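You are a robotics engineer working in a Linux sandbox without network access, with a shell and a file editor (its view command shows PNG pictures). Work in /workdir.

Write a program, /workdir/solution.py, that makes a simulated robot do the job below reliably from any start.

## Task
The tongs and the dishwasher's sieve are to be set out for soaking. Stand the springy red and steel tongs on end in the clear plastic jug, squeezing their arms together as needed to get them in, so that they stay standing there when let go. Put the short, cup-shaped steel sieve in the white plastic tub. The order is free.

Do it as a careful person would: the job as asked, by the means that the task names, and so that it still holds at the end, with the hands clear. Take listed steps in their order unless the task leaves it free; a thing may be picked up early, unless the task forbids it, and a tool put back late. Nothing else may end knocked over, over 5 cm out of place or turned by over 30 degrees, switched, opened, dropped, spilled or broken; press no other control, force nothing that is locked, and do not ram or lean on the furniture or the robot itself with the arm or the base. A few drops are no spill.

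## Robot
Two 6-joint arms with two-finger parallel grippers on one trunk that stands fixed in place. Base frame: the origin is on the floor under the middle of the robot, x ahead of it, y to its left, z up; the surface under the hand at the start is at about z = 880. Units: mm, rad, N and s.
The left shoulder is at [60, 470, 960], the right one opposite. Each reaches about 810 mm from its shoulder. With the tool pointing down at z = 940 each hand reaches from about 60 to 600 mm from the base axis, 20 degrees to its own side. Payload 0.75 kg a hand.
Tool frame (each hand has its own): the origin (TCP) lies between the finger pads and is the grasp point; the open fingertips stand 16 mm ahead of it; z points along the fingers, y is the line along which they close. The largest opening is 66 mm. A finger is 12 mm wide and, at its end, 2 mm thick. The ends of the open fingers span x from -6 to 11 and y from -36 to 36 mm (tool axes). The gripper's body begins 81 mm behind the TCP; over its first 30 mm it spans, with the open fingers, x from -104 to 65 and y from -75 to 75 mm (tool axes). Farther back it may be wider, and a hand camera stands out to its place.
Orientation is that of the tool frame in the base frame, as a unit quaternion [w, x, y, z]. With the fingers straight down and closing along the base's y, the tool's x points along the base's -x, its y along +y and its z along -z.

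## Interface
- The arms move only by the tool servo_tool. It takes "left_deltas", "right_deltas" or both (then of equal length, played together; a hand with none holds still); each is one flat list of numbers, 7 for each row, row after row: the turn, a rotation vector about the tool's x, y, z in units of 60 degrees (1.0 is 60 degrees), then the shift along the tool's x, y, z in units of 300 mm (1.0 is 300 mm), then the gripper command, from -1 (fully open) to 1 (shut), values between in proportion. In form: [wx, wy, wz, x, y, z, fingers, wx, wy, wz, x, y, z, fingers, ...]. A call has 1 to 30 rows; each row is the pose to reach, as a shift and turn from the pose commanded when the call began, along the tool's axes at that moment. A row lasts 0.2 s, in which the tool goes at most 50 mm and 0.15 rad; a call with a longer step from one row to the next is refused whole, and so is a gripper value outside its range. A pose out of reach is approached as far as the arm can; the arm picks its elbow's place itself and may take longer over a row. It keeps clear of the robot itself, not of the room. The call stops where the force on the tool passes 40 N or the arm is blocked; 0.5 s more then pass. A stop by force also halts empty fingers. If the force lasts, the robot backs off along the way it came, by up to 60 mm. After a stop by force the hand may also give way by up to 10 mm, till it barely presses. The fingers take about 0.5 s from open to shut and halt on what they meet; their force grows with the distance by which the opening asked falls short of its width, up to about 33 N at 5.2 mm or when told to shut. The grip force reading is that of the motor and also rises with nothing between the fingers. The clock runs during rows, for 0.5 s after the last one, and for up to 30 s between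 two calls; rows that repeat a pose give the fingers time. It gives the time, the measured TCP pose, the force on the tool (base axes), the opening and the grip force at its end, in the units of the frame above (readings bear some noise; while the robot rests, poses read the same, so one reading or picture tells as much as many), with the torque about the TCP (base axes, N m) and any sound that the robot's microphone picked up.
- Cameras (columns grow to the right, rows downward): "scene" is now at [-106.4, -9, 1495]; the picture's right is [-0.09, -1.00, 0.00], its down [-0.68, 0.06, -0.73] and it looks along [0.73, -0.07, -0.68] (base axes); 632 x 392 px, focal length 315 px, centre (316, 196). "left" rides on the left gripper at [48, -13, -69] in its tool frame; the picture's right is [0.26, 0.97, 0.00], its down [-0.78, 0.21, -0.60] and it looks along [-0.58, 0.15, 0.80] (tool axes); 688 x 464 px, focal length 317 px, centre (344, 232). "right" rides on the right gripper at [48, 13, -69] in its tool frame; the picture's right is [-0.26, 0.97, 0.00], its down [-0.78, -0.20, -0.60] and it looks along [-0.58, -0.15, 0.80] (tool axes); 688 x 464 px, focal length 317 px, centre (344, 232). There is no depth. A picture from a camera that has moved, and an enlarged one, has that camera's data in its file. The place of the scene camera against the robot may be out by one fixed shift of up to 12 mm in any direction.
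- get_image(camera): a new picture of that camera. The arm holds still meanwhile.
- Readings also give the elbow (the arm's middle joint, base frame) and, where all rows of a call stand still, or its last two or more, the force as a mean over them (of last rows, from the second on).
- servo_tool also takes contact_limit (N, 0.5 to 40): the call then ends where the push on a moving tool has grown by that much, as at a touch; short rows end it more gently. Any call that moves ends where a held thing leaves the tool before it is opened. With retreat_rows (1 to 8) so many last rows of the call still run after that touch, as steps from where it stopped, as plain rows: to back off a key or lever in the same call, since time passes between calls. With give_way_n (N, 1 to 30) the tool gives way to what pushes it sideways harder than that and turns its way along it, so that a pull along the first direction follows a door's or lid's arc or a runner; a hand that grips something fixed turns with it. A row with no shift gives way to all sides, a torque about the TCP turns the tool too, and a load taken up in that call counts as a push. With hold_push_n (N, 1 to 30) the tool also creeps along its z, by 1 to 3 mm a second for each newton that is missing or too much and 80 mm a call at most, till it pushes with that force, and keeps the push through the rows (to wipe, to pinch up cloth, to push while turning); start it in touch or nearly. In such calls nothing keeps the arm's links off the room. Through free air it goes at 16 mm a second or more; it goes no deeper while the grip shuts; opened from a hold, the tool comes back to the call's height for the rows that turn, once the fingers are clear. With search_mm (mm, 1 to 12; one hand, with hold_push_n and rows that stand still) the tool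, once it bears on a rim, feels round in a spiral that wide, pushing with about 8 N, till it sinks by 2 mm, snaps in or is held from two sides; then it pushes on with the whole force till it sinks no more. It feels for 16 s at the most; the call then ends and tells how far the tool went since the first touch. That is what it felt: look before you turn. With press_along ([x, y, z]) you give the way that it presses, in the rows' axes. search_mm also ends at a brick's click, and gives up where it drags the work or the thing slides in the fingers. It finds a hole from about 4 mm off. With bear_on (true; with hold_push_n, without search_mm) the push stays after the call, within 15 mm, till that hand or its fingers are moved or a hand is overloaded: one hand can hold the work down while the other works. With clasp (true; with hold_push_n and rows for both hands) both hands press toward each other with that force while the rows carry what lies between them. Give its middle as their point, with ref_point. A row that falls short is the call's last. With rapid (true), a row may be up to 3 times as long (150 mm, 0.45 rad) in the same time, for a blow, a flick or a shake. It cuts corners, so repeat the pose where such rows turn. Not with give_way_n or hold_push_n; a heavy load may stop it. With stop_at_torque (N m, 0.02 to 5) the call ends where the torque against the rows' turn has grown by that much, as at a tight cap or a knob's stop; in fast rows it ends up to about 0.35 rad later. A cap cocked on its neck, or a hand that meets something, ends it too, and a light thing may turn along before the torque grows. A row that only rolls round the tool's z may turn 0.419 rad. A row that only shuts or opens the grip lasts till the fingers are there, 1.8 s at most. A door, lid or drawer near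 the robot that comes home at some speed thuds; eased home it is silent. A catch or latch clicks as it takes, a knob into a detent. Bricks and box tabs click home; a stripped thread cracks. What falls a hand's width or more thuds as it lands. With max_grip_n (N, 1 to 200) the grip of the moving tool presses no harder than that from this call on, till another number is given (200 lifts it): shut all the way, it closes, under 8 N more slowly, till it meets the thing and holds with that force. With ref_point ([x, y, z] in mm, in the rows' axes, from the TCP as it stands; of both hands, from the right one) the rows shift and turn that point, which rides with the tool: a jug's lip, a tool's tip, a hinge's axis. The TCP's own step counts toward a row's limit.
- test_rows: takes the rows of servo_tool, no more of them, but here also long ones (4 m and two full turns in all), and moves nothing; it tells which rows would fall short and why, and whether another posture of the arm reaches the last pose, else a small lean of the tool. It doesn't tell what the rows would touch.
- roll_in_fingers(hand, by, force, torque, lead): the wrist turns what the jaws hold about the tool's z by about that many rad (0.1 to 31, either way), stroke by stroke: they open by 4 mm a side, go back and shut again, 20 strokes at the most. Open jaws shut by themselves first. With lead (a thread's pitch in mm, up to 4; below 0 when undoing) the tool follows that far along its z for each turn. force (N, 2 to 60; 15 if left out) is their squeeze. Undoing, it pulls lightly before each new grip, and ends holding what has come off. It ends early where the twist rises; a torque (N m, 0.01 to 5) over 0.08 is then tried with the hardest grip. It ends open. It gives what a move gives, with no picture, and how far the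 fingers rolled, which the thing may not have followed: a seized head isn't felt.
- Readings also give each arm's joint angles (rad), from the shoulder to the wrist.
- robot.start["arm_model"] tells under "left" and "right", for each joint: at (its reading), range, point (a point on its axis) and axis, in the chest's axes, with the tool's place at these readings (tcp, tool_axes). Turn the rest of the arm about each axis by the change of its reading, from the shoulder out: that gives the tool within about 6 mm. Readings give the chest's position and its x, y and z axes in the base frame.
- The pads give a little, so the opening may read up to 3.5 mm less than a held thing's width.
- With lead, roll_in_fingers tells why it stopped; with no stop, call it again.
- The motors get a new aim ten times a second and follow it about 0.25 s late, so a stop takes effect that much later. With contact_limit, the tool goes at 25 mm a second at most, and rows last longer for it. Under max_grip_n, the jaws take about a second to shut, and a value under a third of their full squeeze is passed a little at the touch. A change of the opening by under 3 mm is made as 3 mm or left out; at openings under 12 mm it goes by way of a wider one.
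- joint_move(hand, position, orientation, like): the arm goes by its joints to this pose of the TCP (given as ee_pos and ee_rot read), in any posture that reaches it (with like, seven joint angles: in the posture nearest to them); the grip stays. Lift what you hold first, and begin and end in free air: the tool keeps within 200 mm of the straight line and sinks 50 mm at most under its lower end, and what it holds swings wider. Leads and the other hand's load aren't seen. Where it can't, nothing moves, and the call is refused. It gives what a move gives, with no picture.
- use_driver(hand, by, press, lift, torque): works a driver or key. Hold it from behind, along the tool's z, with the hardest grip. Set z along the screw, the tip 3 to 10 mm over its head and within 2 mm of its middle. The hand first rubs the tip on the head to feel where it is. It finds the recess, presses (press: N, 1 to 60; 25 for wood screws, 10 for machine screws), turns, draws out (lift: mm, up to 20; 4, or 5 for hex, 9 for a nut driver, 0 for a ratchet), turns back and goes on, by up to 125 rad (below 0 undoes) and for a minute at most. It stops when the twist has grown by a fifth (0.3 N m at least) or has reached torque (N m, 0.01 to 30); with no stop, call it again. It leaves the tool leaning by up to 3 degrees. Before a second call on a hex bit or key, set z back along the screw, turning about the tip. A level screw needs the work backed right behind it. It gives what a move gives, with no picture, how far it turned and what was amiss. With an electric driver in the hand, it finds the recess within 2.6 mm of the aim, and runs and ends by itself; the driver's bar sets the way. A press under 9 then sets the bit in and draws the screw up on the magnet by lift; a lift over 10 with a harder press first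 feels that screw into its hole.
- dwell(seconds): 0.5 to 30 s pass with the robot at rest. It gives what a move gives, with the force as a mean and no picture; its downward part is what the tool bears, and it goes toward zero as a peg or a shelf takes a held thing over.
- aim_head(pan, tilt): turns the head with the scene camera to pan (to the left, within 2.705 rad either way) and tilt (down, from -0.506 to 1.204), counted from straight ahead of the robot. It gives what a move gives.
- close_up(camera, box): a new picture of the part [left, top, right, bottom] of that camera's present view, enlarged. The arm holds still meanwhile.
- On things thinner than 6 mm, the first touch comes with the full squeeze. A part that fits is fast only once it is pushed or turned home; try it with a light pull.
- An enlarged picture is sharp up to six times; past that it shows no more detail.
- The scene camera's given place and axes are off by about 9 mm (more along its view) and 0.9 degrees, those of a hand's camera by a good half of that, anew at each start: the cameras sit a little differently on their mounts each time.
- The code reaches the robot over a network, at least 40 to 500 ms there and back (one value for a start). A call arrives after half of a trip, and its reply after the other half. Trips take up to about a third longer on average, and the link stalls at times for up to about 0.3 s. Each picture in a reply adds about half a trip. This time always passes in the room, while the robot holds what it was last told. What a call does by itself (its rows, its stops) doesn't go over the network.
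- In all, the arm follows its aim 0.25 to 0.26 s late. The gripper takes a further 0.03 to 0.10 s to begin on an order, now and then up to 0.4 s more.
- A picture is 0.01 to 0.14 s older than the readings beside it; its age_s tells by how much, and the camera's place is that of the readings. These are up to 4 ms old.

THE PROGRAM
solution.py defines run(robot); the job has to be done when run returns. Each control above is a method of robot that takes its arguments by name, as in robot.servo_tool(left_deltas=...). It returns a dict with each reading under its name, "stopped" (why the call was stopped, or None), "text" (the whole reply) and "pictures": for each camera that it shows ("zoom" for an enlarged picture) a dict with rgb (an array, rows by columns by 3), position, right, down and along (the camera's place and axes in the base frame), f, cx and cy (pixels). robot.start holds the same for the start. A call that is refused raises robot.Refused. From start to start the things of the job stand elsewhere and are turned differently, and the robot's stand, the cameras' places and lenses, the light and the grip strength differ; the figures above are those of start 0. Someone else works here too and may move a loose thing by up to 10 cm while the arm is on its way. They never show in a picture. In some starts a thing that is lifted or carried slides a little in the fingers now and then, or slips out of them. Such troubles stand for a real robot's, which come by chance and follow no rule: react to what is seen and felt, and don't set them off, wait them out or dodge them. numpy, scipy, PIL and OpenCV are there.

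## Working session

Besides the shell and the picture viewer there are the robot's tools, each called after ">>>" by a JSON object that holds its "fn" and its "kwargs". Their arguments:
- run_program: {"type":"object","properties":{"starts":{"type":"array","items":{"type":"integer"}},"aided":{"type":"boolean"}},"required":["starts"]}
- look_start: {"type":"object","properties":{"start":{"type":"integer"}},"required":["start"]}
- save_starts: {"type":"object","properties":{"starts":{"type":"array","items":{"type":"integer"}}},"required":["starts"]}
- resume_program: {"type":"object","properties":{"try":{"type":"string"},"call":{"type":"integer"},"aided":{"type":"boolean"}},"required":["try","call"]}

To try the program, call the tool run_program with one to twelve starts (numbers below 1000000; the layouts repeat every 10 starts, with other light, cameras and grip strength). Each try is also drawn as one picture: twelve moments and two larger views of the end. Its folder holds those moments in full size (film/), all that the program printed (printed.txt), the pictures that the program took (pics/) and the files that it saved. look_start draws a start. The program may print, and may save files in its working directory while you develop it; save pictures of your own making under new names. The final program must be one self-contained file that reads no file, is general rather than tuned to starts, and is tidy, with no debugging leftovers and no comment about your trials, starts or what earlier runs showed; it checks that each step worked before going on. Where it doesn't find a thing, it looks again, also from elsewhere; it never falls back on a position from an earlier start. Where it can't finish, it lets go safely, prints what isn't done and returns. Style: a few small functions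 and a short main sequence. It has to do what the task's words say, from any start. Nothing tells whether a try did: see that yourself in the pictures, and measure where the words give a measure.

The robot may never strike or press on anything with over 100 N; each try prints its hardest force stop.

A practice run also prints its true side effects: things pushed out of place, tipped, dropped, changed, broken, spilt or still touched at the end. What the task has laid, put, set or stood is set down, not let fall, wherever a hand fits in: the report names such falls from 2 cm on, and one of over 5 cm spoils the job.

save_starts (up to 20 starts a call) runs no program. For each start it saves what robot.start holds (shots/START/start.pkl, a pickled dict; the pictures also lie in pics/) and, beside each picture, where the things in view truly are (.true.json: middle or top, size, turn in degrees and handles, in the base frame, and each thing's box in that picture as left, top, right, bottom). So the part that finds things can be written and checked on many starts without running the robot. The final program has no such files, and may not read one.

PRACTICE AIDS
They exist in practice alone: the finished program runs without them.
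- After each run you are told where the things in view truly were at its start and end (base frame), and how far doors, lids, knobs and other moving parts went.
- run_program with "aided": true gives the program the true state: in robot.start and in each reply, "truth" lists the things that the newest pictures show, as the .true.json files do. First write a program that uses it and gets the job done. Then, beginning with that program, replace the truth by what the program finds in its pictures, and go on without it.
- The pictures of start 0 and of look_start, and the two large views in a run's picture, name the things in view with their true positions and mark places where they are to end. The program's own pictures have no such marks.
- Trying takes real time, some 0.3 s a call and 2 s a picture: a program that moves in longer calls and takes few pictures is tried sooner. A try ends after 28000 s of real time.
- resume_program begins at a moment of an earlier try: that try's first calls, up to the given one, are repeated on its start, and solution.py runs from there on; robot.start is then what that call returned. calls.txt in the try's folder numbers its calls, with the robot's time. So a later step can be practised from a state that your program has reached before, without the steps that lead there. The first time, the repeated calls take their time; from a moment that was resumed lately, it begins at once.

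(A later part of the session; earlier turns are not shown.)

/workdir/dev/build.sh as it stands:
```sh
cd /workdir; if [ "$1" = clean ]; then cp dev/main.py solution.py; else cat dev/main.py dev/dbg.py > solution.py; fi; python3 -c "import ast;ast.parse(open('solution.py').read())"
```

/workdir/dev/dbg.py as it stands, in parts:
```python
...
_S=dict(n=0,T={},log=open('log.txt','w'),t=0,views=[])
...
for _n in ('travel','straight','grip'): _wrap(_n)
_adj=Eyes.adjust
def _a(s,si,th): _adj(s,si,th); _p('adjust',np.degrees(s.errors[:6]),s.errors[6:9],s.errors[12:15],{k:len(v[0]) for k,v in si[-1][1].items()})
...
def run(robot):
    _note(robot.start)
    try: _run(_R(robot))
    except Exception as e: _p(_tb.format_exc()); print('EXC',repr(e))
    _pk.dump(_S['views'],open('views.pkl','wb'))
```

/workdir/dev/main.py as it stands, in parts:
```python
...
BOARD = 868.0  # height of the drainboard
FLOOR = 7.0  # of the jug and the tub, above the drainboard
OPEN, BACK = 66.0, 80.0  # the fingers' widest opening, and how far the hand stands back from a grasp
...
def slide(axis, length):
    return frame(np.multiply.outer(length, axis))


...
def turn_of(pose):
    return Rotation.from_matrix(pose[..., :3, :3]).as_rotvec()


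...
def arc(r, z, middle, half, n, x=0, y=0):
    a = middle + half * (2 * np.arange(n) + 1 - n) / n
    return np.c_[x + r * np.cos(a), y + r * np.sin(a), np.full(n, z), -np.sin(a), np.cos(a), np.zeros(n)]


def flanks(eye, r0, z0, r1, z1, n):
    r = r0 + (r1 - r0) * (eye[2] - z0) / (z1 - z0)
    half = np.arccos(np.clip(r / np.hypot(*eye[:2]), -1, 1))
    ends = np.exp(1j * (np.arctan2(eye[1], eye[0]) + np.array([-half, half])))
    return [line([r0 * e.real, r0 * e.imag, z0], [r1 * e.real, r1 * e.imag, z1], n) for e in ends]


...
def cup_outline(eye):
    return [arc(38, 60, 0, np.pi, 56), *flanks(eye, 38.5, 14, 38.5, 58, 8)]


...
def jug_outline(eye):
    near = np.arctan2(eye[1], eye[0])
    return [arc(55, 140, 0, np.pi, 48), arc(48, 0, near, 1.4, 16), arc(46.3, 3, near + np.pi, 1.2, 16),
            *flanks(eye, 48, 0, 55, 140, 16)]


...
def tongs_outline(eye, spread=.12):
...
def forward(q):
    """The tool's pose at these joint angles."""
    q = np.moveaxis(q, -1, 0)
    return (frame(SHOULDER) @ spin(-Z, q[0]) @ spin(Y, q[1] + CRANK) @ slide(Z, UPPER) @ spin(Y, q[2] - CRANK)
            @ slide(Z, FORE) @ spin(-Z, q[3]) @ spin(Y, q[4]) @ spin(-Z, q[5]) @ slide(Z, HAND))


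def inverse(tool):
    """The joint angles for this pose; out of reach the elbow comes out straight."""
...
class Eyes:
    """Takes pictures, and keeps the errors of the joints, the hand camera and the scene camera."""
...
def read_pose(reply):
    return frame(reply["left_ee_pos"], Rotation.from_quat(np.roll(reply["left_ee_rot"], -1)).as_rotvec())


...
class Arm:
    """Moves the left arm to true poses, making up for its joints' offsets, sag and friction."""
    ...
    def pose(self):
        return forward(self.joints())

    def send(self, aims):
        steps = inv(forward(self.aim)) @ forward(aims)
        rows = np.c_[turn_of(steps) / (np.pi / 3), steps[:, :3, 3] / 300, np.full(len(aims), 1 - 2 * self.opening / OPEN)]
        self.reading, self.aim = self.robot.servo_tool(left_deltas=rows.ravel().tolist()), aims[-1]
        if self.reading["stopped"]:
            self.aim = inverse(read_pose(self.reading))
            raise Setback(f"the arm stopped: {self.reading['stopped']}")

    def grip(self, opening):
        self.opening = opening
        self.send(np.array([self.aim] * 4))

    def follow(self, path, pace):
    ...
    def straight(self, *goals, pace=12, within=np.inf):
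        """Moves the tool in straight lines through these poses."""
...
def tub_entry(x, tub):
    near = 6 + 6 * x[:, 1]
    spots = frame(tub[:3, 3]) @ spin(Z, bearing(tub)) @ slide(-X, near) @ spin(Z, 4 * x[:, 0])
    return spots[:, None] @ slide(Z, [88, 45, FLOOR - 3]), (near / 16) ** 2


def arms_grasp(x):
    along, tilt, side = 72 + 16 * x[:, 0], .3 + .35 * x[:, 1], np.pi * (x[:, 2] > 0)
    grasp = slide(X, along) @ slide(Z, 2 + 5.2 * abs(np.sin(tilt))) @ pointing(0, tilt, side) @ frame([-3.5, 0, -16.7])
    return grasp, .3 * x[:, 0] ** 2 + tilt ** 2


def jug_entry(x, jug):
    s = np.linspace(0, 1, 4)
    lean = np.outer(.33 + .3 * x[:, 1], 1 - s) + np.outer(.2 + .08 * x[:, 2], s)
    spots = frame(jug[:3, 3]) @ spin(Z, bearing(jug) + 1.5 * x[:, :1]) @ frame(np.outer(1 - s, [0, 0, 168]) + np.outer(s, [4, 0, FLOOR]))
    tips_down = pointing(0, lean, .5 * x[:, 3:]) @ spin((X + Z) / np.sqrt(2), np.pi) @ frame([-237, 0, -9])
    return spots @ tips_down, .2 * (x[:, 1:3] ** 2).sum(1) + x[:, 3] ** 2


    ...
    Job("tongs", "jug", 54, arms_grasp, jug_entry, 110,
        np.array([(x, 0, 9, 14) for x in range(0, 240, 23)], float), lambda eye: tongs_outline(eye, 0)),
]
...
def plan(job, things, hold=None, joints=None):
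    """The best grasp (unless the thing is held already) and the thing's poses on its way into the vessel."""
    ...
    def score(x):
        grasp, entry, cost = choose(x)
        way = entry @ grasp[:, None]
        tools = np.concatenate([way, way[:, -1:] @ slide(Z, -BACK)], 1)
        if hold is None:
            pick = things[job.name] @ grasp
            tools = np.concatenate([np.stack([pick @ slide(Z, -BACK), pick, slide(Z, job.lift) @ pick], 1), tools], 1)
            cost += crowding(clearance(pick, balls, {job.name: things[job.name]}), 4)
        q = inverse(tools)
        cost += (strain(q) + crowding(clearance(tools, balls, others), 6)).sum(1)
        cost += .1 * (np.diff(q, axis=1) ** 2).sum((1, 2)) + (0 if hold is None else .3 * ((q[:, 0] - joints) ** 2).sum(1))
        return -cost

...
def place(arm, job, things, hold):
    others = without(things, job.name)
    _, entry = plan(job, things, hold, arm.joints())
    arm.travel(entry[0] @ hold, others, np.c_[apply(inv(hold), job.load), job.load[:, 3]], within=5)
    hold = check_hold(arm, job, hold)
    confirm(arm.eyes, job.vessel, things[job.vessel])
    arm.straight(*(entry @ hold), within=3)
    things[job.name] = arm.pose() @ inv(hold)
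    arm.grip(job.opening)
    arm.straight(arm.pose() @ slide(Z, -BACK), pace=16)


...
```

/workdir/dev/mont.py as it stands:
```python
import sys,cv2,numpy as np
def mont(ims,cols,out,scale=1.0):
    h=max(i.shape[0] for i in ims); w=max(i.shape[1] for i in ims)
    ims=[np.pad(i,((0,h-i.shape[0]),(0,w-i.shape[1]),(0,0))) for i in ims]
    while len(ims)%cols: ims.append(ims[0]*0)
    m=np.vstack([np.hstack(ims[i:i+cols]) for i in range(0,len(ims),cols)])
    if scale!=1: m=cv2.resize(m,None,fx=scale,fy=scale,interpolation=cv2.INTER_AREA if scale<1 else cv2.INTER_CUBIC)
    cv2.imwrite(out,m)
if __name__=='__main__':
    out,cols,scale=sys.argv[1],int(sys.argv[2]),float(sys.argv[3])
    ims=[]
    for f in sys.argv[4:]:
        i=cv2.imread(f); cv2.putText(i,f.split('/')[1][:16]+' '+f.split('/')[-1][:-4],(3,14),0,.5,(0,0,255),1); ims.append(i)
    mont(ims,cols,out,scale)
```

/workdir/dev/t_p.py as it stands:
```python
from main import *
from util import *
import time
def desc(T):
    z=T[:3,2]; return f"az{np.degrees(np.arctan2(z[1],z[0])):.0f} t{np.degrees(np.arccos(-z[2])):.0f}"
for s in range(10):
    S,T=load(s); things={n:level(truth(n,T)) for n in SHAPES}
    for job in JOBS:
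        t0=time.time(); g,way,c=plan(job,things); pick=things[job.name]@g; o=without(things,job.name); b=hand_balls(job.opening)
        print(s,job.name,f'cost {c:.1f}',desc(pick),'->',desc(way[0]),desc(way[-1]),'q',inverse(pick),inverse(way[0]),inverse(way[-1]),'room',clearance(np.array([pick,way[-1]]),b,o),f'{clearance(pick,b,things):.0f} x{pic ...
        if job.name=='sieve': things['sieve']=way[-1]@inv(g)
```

```bash
cd /workdir/runs/006_start1; cut -c1-260 log.txt; ls
```

```text
[0]    truth serving tongs [377.0, 37.0, 877.0] -95.0 1 [867.0, 887.0]
[0]    truth dosing jug [543.0, -50.0, 938.0] -176.0 0 [868.0, 1008.0]
[0]    truth tank sieve [500.0, 91.0, 912.0] -107.0 0 [868.0, 957.0]
[0]    truth food tub [704.0, 128.0, 900.0] 8.0 0 [868.0, 933.0]
[7] travel calls 3-3 miss [-3.7  3.  -0.5] 0.7deg at [ 296.3  433.  1149.5] w 66.0 gf 0.1 F [10.9, -3.2, 6.9]
[7] fit#1 confirm_sieve q=0.94  moved [ 1.1  0.4 -0.8] turn [ 0.3 -0.1  0. ] at [491.5  91.8 866.6]
[7] fit#2 confirm_tub q=0.92  moved [ 0.4  0.  -0.3] turn [-0.1  0.5 -0.3] at [691.7 128.7 868.3]
[7] fit#3 confirm_jug q=0.82  moved [-0.  -0.4 -1. ] turn [-0.1  0.3 -0. ] at [553.4 -48.4 867.9]
[7] fit#4 confirm_tongs q=0.92  moved [ 2.1 -0.6 -1.8] turn [-0.1 -0.1 -0.2] at [392.  149.8 865.5]
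[7] adjust [0. 0. 0. 0. 0. 0.] [0. 0. 0.] [-0.7  3.8  1.7] {'tongs': 92}
[24] travel calls 12-12 miss [-0.6 -1.3  2. ] 1.1deg at [ 391.1  146.3 1075.8] w 66.0 gf 0.0 F [-9.8, 10.2, -5.2]
[24] adjust [ 0.4 -0.1 -0.9 -1.2  3.4  1.4] [ 0.6 -0.3 -8.7] [-5.   3.4  2. ] {'sieve': 99, 'tub': 66, 'jug': 84, 'tongs': 85, 'fingers': 69}
[29] travel calls 14-14 miss [-0.4 -3.9  0.4] 0.8deg at [ 435.6   43.3 1068.4] w 66.0 gf 0.0 F [-3.4, 4.2, 0.9]
[29] adjust [-0.1  0.1 -0.9 -1.   3.2  0.7] [ 0.6 -0.2 -8.8] [-7.   1.   4.5] {'sieve': 59, 'tub': 60, 'jug': 87, 'tongs': 0, 'fingers': 65}
[38] travel calls 16-16 miss [-0.2  1.3 -3.7] 0.5deg at [ 583.5  273.5 1064.3] w 66.0 gf 0.0 F [17.6, -4.4, 0.7]
[38] adjust [-0.2  0.6 -1.5 -1.5  3.1  0.8] [ 0.6 -0.1 -8.9] [-5.6 -1.9  6.9] {'sieve': 31, 'tub': 84, 'jug': 69, 'tongs': 9, 'fingers': 70}
[59] travel calls 18-20 miss [1. 3. 1.] 0.8deg at [ 626.2  259.  1069. ] w 66.0 gf 0.1 F [-14.4, 2.7, -2.3]
[59] adjust [-0.2  0.4 -0.7 -1.3  2.4  0.3] [ 0.5 -0.2 -8.8] [-4.5 -1.2  7.7] {'sieve': 60, 'tub': 77, 'jug': 31, 'tongs': 7, 'fingers': 63}
[73] travel calls 22-23 miss [-1.2  5.2 -0.1] 1.0deg at [ 298.8  435.2 1149.9] w 66.0 gf 0.1 F [10.5, -2.4, 6.9]
[73] fit#5 confirm_sieve q=0.92  moved [ 2.   0.5 -1.4] turn [ 0.7  0.2 -0. ] at [500.3  96.7 866.6]
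[73] fit#6 confirm_tub q=0.91  moved [-0.9 -0.2  0.7] turn [-0.   0.3  0. ] at [702.  133.4 868.7]
[83] travel calls 26-26 miss [-2.1 -5.   1.4] 0.1deg at [507.8 161.  987.1] w 66.0 gf 0.1 F [-15.6, 7.2, 0.0]
[83] fit#7 pick q=0.80  moved [-1.9 -2.4 -1.1] turn [-0.1 -0.1  0.6] at [498.4  94.4 866.9]
[94] straight calls 28-32 miss [ 0.9 -0.1 -0.3] 0.2deg at [499.9  93.  947.7] w 28.1 gf 0.0 F [3.1, -2.6, -6.6]
[96]    truth tank sieve [502.0, 90.0, 915.0] -106.0 2 [869.0, 961.0]
[96] grip calls 33-33  at [500.4  93.4 948.1] w 2.9 gf 33.2 F [10.0, -5.5, -0.3]
[99]    truth tank sieve [502.0, 92.0, 988.0] -105.0 1 [942.0, 1033.0]
[99] straight calls 34-34 miss [ 0.6  2.1 -7.2] 1.2deg at [ 501.    95.5 1021. ] w 2.9 gf 33.1 F [0.9, -1.5, -10.5]
[99] fit#8 check_hold q=0.57  moved [-4.9 -2.3  5.5] turn [3.3 4.2 6.6] at [492.8  95.1 945.3]
[106]    truth tank sieve [705.0, 128.0, 998.0] -55.0 4 [950.0, 1047.0]
[106] travel calls 36-36 miss [ 1.4 -0.1 -2.1] 0.3deg at [ 703.7  134.4 1029.9] w 2.1 gf 33.3 F [-27.5, 11.6, -5.7]
[106] fit#9 check_hold q=0.47  moved [ 1.8 -2.7 -0.1] turn [ 0.3  1.3 -0.4] at [701.5 132.2 953.7]
[106] fit#10 confirm_tub q=0.74  moved [-0.1  0.1  0.7] turn [0.1 0.2 0.2] at [701.9 133.5 868.7]
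[112]    truth tank sieve [701.0, 128.0, 917.0] -55.0 1 [872.0, 962.0]
[112] straight calls 39-39 miss [-0.2 -1.8  0.5] 0.7deg at [701.1 133.8 948.6] w 2.1 gf 33.1 F [4.7, -0.2, 5.5]
[115] grip calls 40-40  at [701.3 134.9 945.4] w 28.1 gf 0.0 F [-11.0, 3.7, 2.4]
[118]    truth tank sieve [695.0, 127.0, 916.0] -64.0 0 [872.0, 961.0]
[118] straight calls 41-41 miss [  0.3   0.7 -11.7] 1.0deg at [653.2 182.4 977. ] w 28.1 gf 0.0 F [21.0, -6.7, -3.0]
[128] travel calls 42-43 miss [-4.2  2.9  3.1] 1.9deg at [ 295.8  432.9 1153.1] w 66.0 gf 0.2 F [10.3, -3.1, 6.9]
[128] fit#11 confirm_tongs q=0.93  moved [ 0.5  0.1 -1.4] turn [-0.3  0.   0.2] at [399.6 155.4 866.6]
[128] fit#12 confirm_jug q=0.81  moved [-0.1  0.4  0. ] turn [-0.  -0.1 -0. ] at [562.3 -43.6 868. ]
[137] travel calls 46-46 miss [-3.6 -7.   1.5] 1.4deg at [390.3  85.5 968.5] w 66.0 gf 0.0 F [-13.3, 13.6, -4.0]
[137] fit#13 pick q=0.90  moved [-0.  -3.  -1.9] turn [0.2 0.2 0.2] at [399.6 152.5 866.1]
[144] straight calls 48-49 miss [ 0.1 -0.7  0. ] 0.4deg at [393.3  78.6 885.5] w 54.1 gf 0.1 F [-12.6, 12.9, 0.5]
[146]    truth serving tongs [393.0, 37.0, 877.0] -88.0 0 [868.0, 886.0]
[146] SOUND 50 ['heard: thud']
[146] grip calls 50-50  at [394.2  78.3 885.4] w 15.9 gf 30.8 F [-8.0, 7.5, 1.5]
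[150]    truth serving tongs [396.0, 36.0, 980.0] -87.0 0 [970.0, 989.0]
[150] straight calls 51-51 miss [ 2.5 -0.7 -6.4] 0.5deg at [396.7  77.6 989. ] w 15.9 gf 32.0 F [1.4, -1.2, -9.7]
[150] fit#14 check_hold q=0.46  moved [ 0.9  2.1 -1.9] turn [-0.9 -1.8 -0.1] at [402.6 154.  968.2]
[158]    truth serving tongs [499.0, 15.0, 1112.0] -108.0 59 [1037.0, 1187.0]
[164]    truth serving tongs [538.0, -51.0, 1149.0] -41.0 104 [1026.0, 1272.0]
[164] travel calls 53-54 miss [-1.5 -3.4 -1.9] 0.9deg at [ 519.8  -40.1 1188.8] w 15.9 gf 32.3 F [-12.5, 23.2, -5.2]
[164] fit#15 check_hold q=0.43  moved [-1.9  2.1 -1.5] turn [-4.7  2.6  0.6] at [ 522.1  -38.7 1266.6]
[164] fit#16 confirm_jug q=0.49  moved [-0.2  0.2  0.1] turn [ 0.1 -0.   0. ] at [562.  -43.4 868.1]
[171]    truth serving tongs [539.0, -48.0, 1094.0] -43.0 101 [971.0, 1218.0]
[175]    truth serving tongs [537.0, -48.0, 995.0] -44.0 102 [872.0, 1118.0]
[179]    truth serving tongs [539.0, -48.0, 995.0] -43.0 102 [871.0, 1118.0]
[182] straight calls 57-62 miss [-0.   0.3  6.9] 0.9deg at [ 524.1  -36.5 1038.3] w 15.9 gf 31.9 F [3.2, -6.6, 17.1]
[184]    truth serving tongs [539.0, -30.0, 988.0] -19.0 113 [872.0, 1105.0]
[184]    truth dosing jug [545.0, -53.0, 938.0] -175.0 0 [868.0, 1008.0]
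[184] grip calls 63-63  at [ 526.7  -33.2 1019.2] w 53.8 gf 0.1 F [0.4, -2.7, 10.9]
[188]    truth serving tongs [465.0, -15.0, 975.0] -15.0 148 [901.0, 1048.0]
[188]    truth dosing jug [499.0, -44.0, 940.0] -173.0 37 [833.0, 1048.0]
[188] straight calls 64-64 miss [ -1.8   1.1 -14.3] 1.5deg at [ 447.2  -13.3 1002.6] w 53.8 gf 0.1 F [9.4, -17.5, -6.6]
[194]    truth serving tongs [507.0, 89.0, 893.0] -64.0 164 [867.0, 919.0]
[194]    truth dosing jug [505.0, 16.0, 908.0] -155.0 87 [819.0, 998.0]
[201] travel calls 65-66 miss [-5.5  0.5  1.3] 1.5deg at [ 294.5  430.5 1151.3] w 53.8 gf 0.1 F [10.5, -2.5, 5.9]
calls.txt
film
film.png
log.txt
o01_confirm_sieve.jpg
o02_confirm_tub.jpg
o03_confirm_jug.jpg
o04_confirm_tongs.jpg
o05_confirm_sieve.jpg
o06_confirm_tub.jpg
o07_pick.jpg
o08_check_hold.jpg
o09_check_hold.jpg
o10_confirm_tub.jpg
o11_confirm_tongs.jpg
o12_confirm_jug.jpg
o13_pick.jpg
o14_check_hold.jpg
o15_check_hold.jpg
o16_confirm_jug.jpg
pics
printed.txt
solution.py
views.pkl
```

View /workdir/runs/006_start1/film.png

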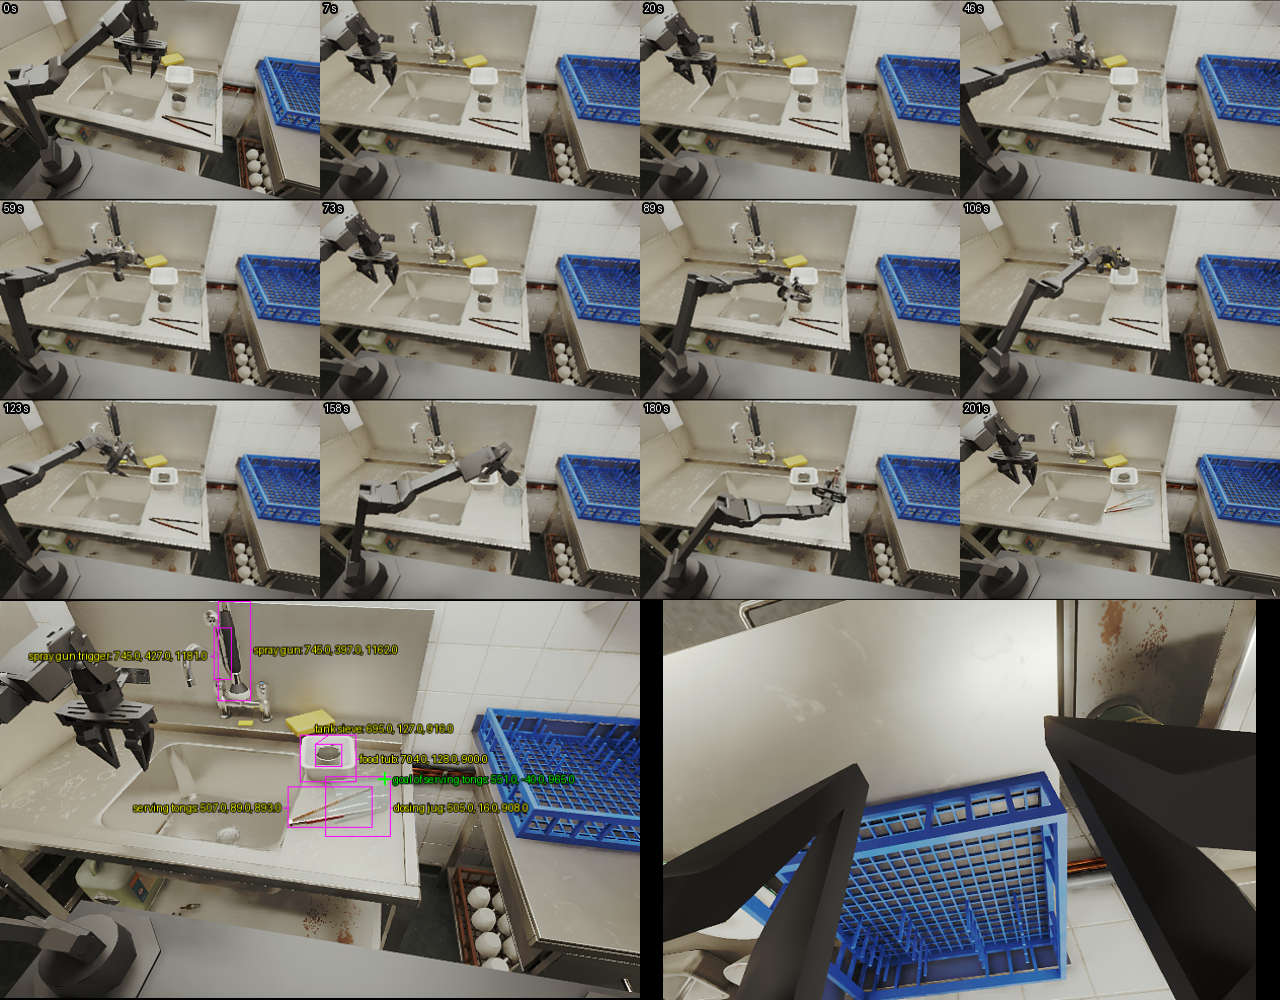

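```bash
cd /workdir/runs/006_start1; python3 ../../dev/mont.py ../../dev/a.png 3 0.8 o07* o08* o09* o13* o14* o15*
```

```text
Traceback (most recent call last):
  File "/workdir/runs/006_start1/../../dev/mont.py", line 13, in <module>
    i=cv2.imread(f); cv2.putText(i,f.split('/')[1][:16]+' '+f.split('/')[-1][:-4],(3,14),0,.5,(0,0,255),1); ims.append(i)
                                   ~~~~~~~~~~~~^^^
IndexError: list index out of range
```

View /workdir/dev/a.png

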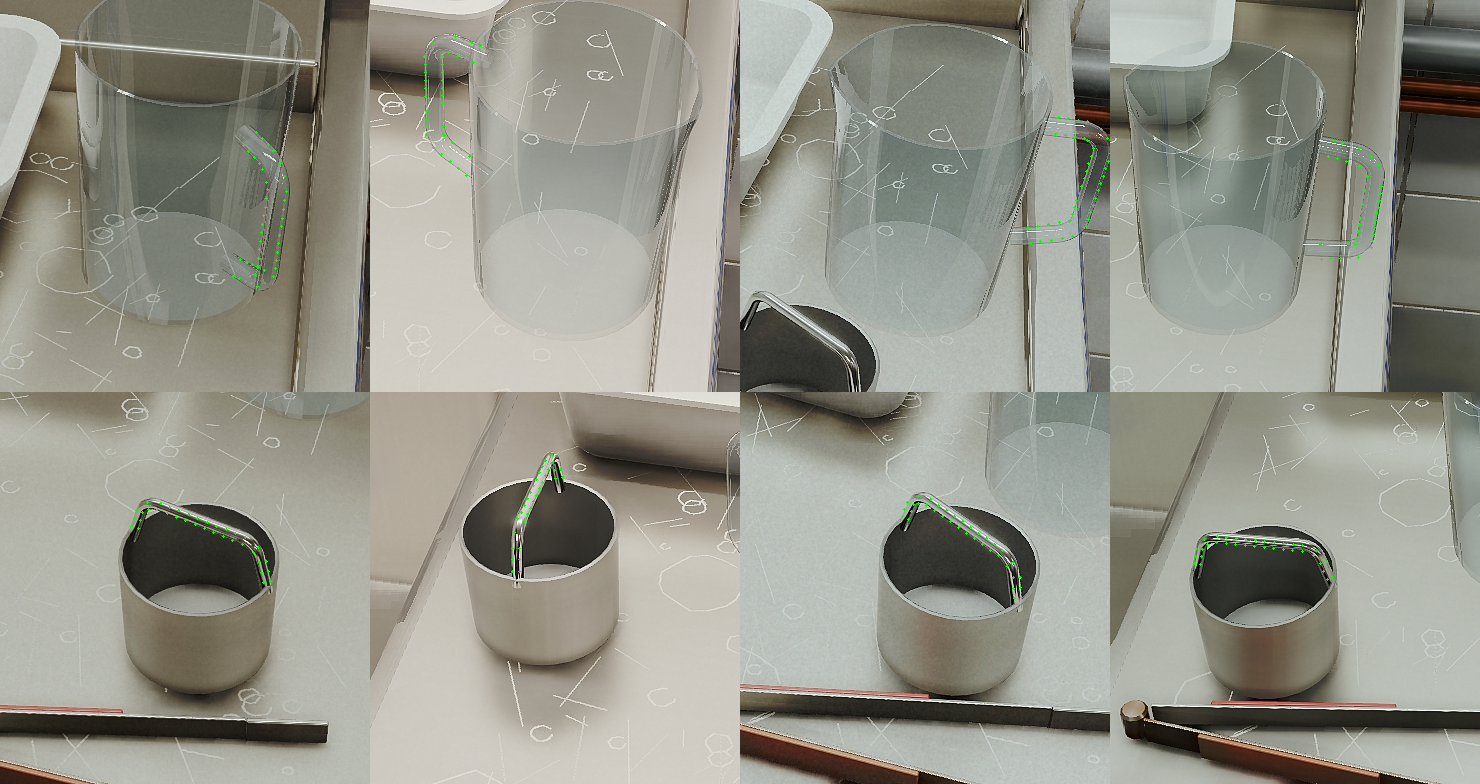

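```bash
cd /workdir; python3 dev/mont.py dev/a.png 3 0.8 runs/006_start1/{o07,o08,o09,o13,o14,o15}* && echo ok
```

```text
ok
```

View /workdir/dev/a.png

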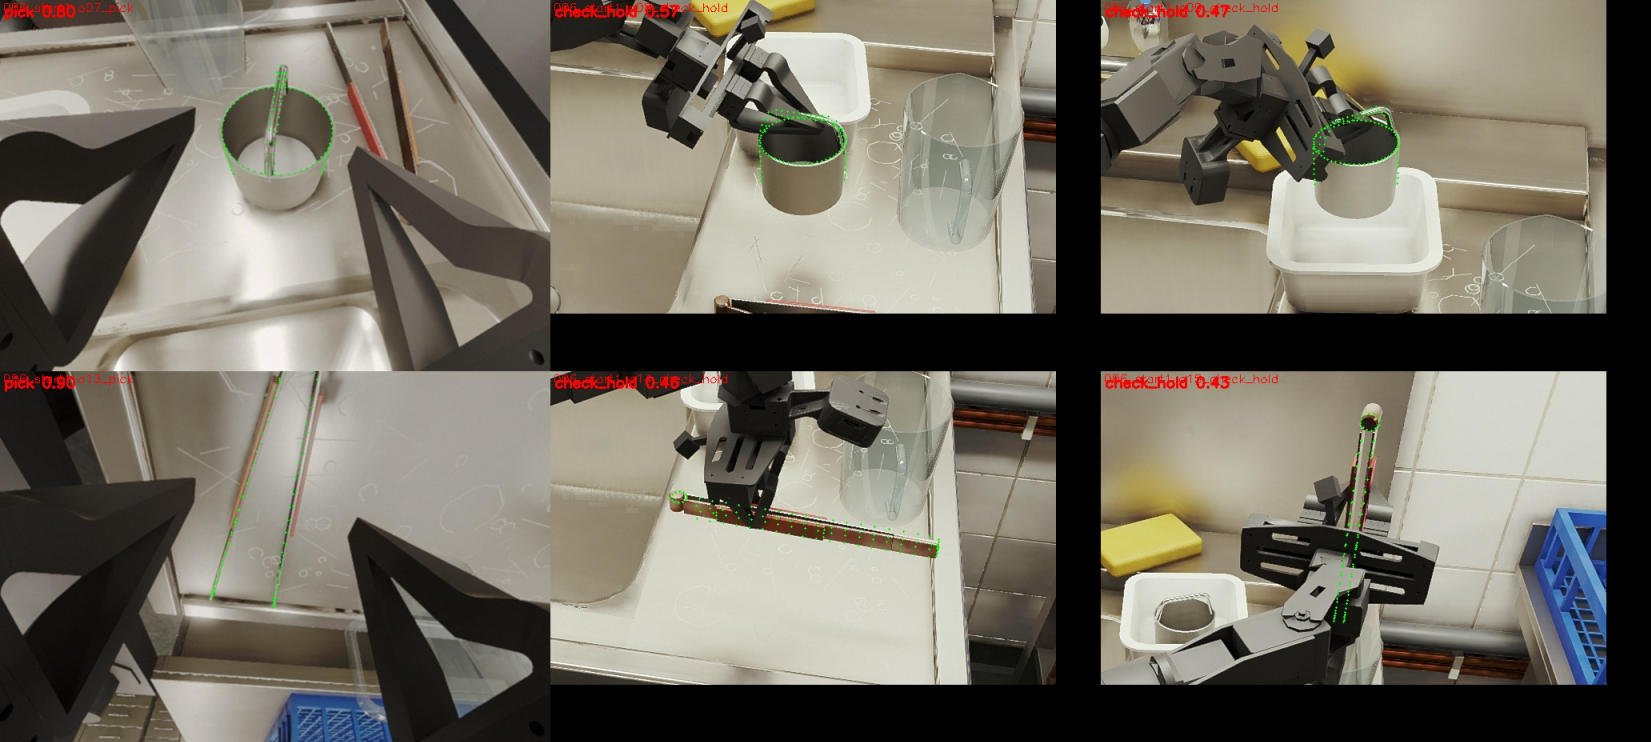

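```bash
cd /workdir/dev; python3 - <<'E'
s=open('main.py').read()
s=s.replace("FLOOR = 7.0","FLOOR = 4.0")
s=s.replace("return [arc(38, 60, 0, np.pi, 56), *flanks(eye, 38.5, 14, 38.5, 58, 8)]","""near = np.arctan2(eye[1], eye[0])
    return [arc(38, 60, 0, np.pi, 56), arc(35, 3.5, near, 1.1, 16), *flanks(eye, 38.5, 14, 38.5, 58, 8)]""")
s=s.replace('''    def send(self, aims):
        steps = inv(forward(self.aim)) @ forward(aims)
        rows = np.c_[turn_of(steps) / (np.pi / 3), steps[:, :3, 3] / 300, np.full(len(aims), 1 - 2 * self.opening / OPEN)]
''','''    def send(self, aims, openings=None):
        steps = inv(forward(self.aim)) @ forward(aims)
        openings = np.full(len(aims), self.opening) if openings is None else openings
        rows = np.c_[turn_of(steps) / (np.pi / 3), steps[:, :3, 3] / 300, 1 - 2 * openings / OPEN]
''').replace('''        self.opening = opening
        self.send(np.array([self.aim] * 4))
''','''        """Opens or shuts the fingers slowly."""
        start, self.opening = self.reading["left_width"], opening
        openings = np.r_[np.linspace(start, opening, int(abs(opening - start) / 5) + 2)[1:], opening, opening]
        self.send(np.array([self.aim] * len(openings)), openings.clip(0, OPEN))
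''')
s=s.replace("72 + 16 * x[:, 0], .3 + .35 * x[:, 1]","60 + 10 * x[:, 0], .3 + .35 * x[:, 1]")
s=s.replace("return grasp, .3 * x[:, 0] ** 2 + tilt ** 2","return grasp, .3 * x[:, 0] ** 2 + 3 * (tilt - .35) ** 2")
s=s.replace("tongs_outline(eye, 0))","tongs_outline(eye, -.012))")
s=s.replace("slide(Z, [88, 45, FLOOR - 3])","slide(Z, [88, 50, 20, FLOOR - 2])")
s=s.replace("s = np.linspace(0, 1, 4)\n","s = np.array([0, .45, .88, 1])\n")
s=s.replace('''        cost += .1 * (np.diff(q''','''        aside = np.arctan2(way[:, 0, 1, 3], way[:, 0, 0, 3] + 100) - np.arctan2(way[:, 0, 1, 2], way[:, 0, 0, 2])
        cost += 4 * np.maximum(1.05 - aside, 0) ** 2  # the hand keeps out of the scene camera's line of sight
        cost += .1 * (np.diff(q''')
s=s.replace('''    arm.straight(*(entry @ hold), within=3)
''','''    arm.straight(*(entry[:-1] @ hold), within=3)
    arm.straight(entry[-1] @ hold, pace=6)
''').replace("arm.straight(arm.pose() @ slide(Z, -BACK), pace=16)","arm.straight(slide(Z, 12) @ arm.pose() @ slide(Z, -12), slide(Z, 40) @ arm.pose() @ slide(Z, -BACK))")
open('main.py','w').write(s)
d=open('dbg.py').read()
d=d.replace("_adj=Eyes.adjust","""_snd=Arm.send; _S['moves']=[]
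def _s(s,aims,*a,**k):
    a0=s.aim.copy(); q0=inverse(read_pose(s.reading)); _snd(s,aims,*a,**k)
    _S['moves'].append(dict(aims=np.vstack([a0,aims]),q0=q0,q=inverse(read_pose(s.reading)),opening=s.opening,w=s.reading['left_width'],who=[_sys._getframe(i).f_code.co_name for i in range(1,5)]))
Arm.send=_s
_adj=Eyes.adjust""").replace("    _pk.dump(_S['views'],open('views.pkl','wb'))","    _pk.dump(_S['views'],open('views.pkl','wb')); _pk.dump(_S['moves'],open('moves.pkl','wb'))")
open('dbg.py','w').write(d)
t=open('t_p.py').read().replace("g,way,c=plan(job,things);","g,way=plan(job,things); way=way@g; c=0;")
open('t_p.py','w').write(t)
E
OMP_NUM_THREADS=1 python3 t_p.py | cut -c1-200; sh build.sh
```

```text
0 sieve cost 0.0 az-93 t55 -> az-44 t55 az-44 t55 q [0.5 0.4 1.6 1.2 1.  0.8] [0.2 0.8 0.7 0.6 0.9 1.9] [0.2 0.8 0.9 0.8 0.6 1.7] room [46.1  6. ] 4 x443 1.3s
0 tongs cost 0.0 az-90 t18 -> az-49 t97 az-49 t83 q [ 0.6  0.2  2.   0.4  0.8 -1.2] [0.4 0.4 1.3 2.1 0.5 1. ] [0.5 0.6 1.3 2.1 0.5 1. ] room [ 5.2 28.8] 5 x350 1.2s
1 sieve cost 0.0 az-101 t65 -> az-51 t65 az-51 t65 q [0.4 0.7 1.3 1.2 1.2 1.1] [0.4 0.9 0.7 0.8 0.7 2. ] [0.4 0.9 0.9 1.1 0.6 1.7] room [15.7  5.9] 9 x501 1.2s
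1 tongs cost 0.0 az-95 t19 -> az-67 t95 az-67 t82 q [ 0.7  0.5  1.5  0.3  1.  -1.1] [0.6 0.4 1.3 1.9 0.6 1.2] [0.6 0.6 1.3 1.9 0.6 1.1] room [ 5.2 29.6] 5 x395 1.3s
2 sieve cost 0.0 az-9 t52 -> az-32 t52 az-32 t52 q [ 0.6  0.2  1.9 -1.2  0.4  1.7] [ 0.4  0.8  0.6  0.2  0.8 -0. ] [ 0.4  0.8  0.9  0.3  0.5 -0.1] room [56.4  4.8] 7 x518 1.0s
2 tongs cost 0.0 az-91 t18 -> az-69 t95 az-69 t83 q [ 0.6  0.1  2.   0.4  0.8 -1.3] [0.5 0.1 1.8 2.  0.8 1.1] [0.5 0.3 1.8 2.  0.8 0.9] room [ 5.2 29.1] 5 x353 1.0s
3 sieve cost 0.0 az-75 t63 -> az-48 t63 az-48 t63 q [0.6 0.4 1.8 1.6 0.6 0.7] [0.4 0.9 0.6 0.6 0.7 2. ] [0.4 0.9 0.9 0.9 0.5 1.6] room [26.5  5.1] 5 x433 1.1s
3 tongs cost 0.0 az-90 t19 -> az-63 t95 az-63 t82 q [ 0.8  0.3  1.8  0.3  0.8 -1. ] [0.6 0.4 1.3 2.  0.5 1.2] [0.7 0.6 1.3 1.9 0.5 1.1] room [ 5.2 28.9] 5 x350 1.2s
4 sieve cost 0.0 az-95 t52 -> az-59 t52 az-59 t52 q [0.3 0.4 1.6 1.  1.2 1.5] [0.4 0.8 0.7 0.6 1.  2.5] [0.4 0.8 0.9 0.8 0.7 2.3] room [47.2 14.5] 7 x476 1.1s
4 tongs cost 0.0 az-90 t19 -> az-76 t94 az-76 t82 q [ 0.7  0.2  1.9  0.3  0.8 -1.1] [0.4 0.1 1.7 1.8 0.9 1.2] [0.5 0.3 1.8 1.9 0.9 0.9] room [ 5.2 29.4] 5 x350 1.0s
5 sieve cost 0.0 az-49 t60 -> az-42 t60 az-42 t60 q [ 0.3  0.2  2.   1.7  0.5 -1.5] [0.4 0.9 0.6 0.5 0.7 0. ] [ 0.4  0.9  0.9  0.7  0.5 -0.3] room [67.4  5.3] 3 x516 1.2s
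5 tongs cost 0.0 az-90 t18 -> az-74 t95 az-74 t83 q [ 0.6  0.2  2.   0.4  0.8 -1.2] [0.4 0.  1.8 1.9 0.9 1.2] [0.5 0.2 1.9 1.9 0.9 0.9] room [ 5.2 29.2] 5 x350 1.2s
6 sieve cost 0.0 az-110 t55 -> az-54 t55 az-54 t55 q [0.6 0.7 1.2 1.  1.2 0.9] [0.4 0.8 0.7 0.6 0.9 1.9] [0.4 0.8 0.9 0.8 0.6 1.7] room [23.8  6. ] 4 x428 1.0s
6 tongs cost 0.0 az-90 t19 -> az-65 t95 az-65 t82 q [ 0.8  0.3  1.8  0.3  0.8 -1. ] [0.6 0.3 1.4 2.  0.6 1.2] [0.6 0.6 1.4 1.9 0.5 1.1] room [ 5.2 29.3] 5 x350 1.0s
7 sieve cost 0.0 az-99 t60 -> az-46 t60 az-46 t60 q [0.2 0.6 1.4 1.1 1.3 0.7] [0.3 0.8 0.7 0.6 0.8 1.8] [0.3 0.9 0.9 0.9 0.6 1.5] room [37.4  5.6] 4 x513 1.2s
7 tongs cost 0.0 az-92 t34 -> az-57 t69 az-57 t67 q [0.3 0.3 2.  0.8 0.9 1.3] [ 0.5  0.3  1.1  0.7  0.7 -0.7] [ 0.5  0.3  1.5  1.3  0.4 -1.4] room [ 5.4 35. ] 5 x420 1.2s
8 sieve cost 0.0 az-21 t56 -> az-29 t56 az-29 t56 q [ 1.   0.4  1.7 -1.3  0.5 -1. ] [ 0.5  0.9  0.6  0.1  0.7 -2.7] [ 0.5  0.9  0.8  0.1  0.4 -2.7] room [25.9  9.3] 4 x448 1.0s
8 tongs cost 0.0 az-90 t17 -> az-60 t98 az-60 t84 q [ 0.8  0.3  1.7  0.3  0.9 -0.9] [0.6 0.6 1.  1.9 0.5 1.2] [0.6 0.8 1.  1.8 0.5 1.3] room [ 5.2 28.1] 5 x350 1.0s
9 sieve cost 0.0 az-98 t64 -> az-44 t64 az-44 t64 q [0.2 0.3 1.9 1.2 1.2 1.4] [0.3 0.8 0.8 0.7 0.6 2.7] [0.3 0.9 1.  1.  0.5 2.3] room [21.4  5.7] 6 x418 1.2s
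9 tongs cost 0.0 az-90 t19 -> az-65 t95 az-65 t83 q [ 0.6  0.2  2.   0.4  0.8 -1.2] [0.4 0.1 1.7 2.  0.8 1.1] [0.5 0.3 1.8 2.  0.7 0.9] room [ 5.2 29. ] 5 x350 1.2s
```

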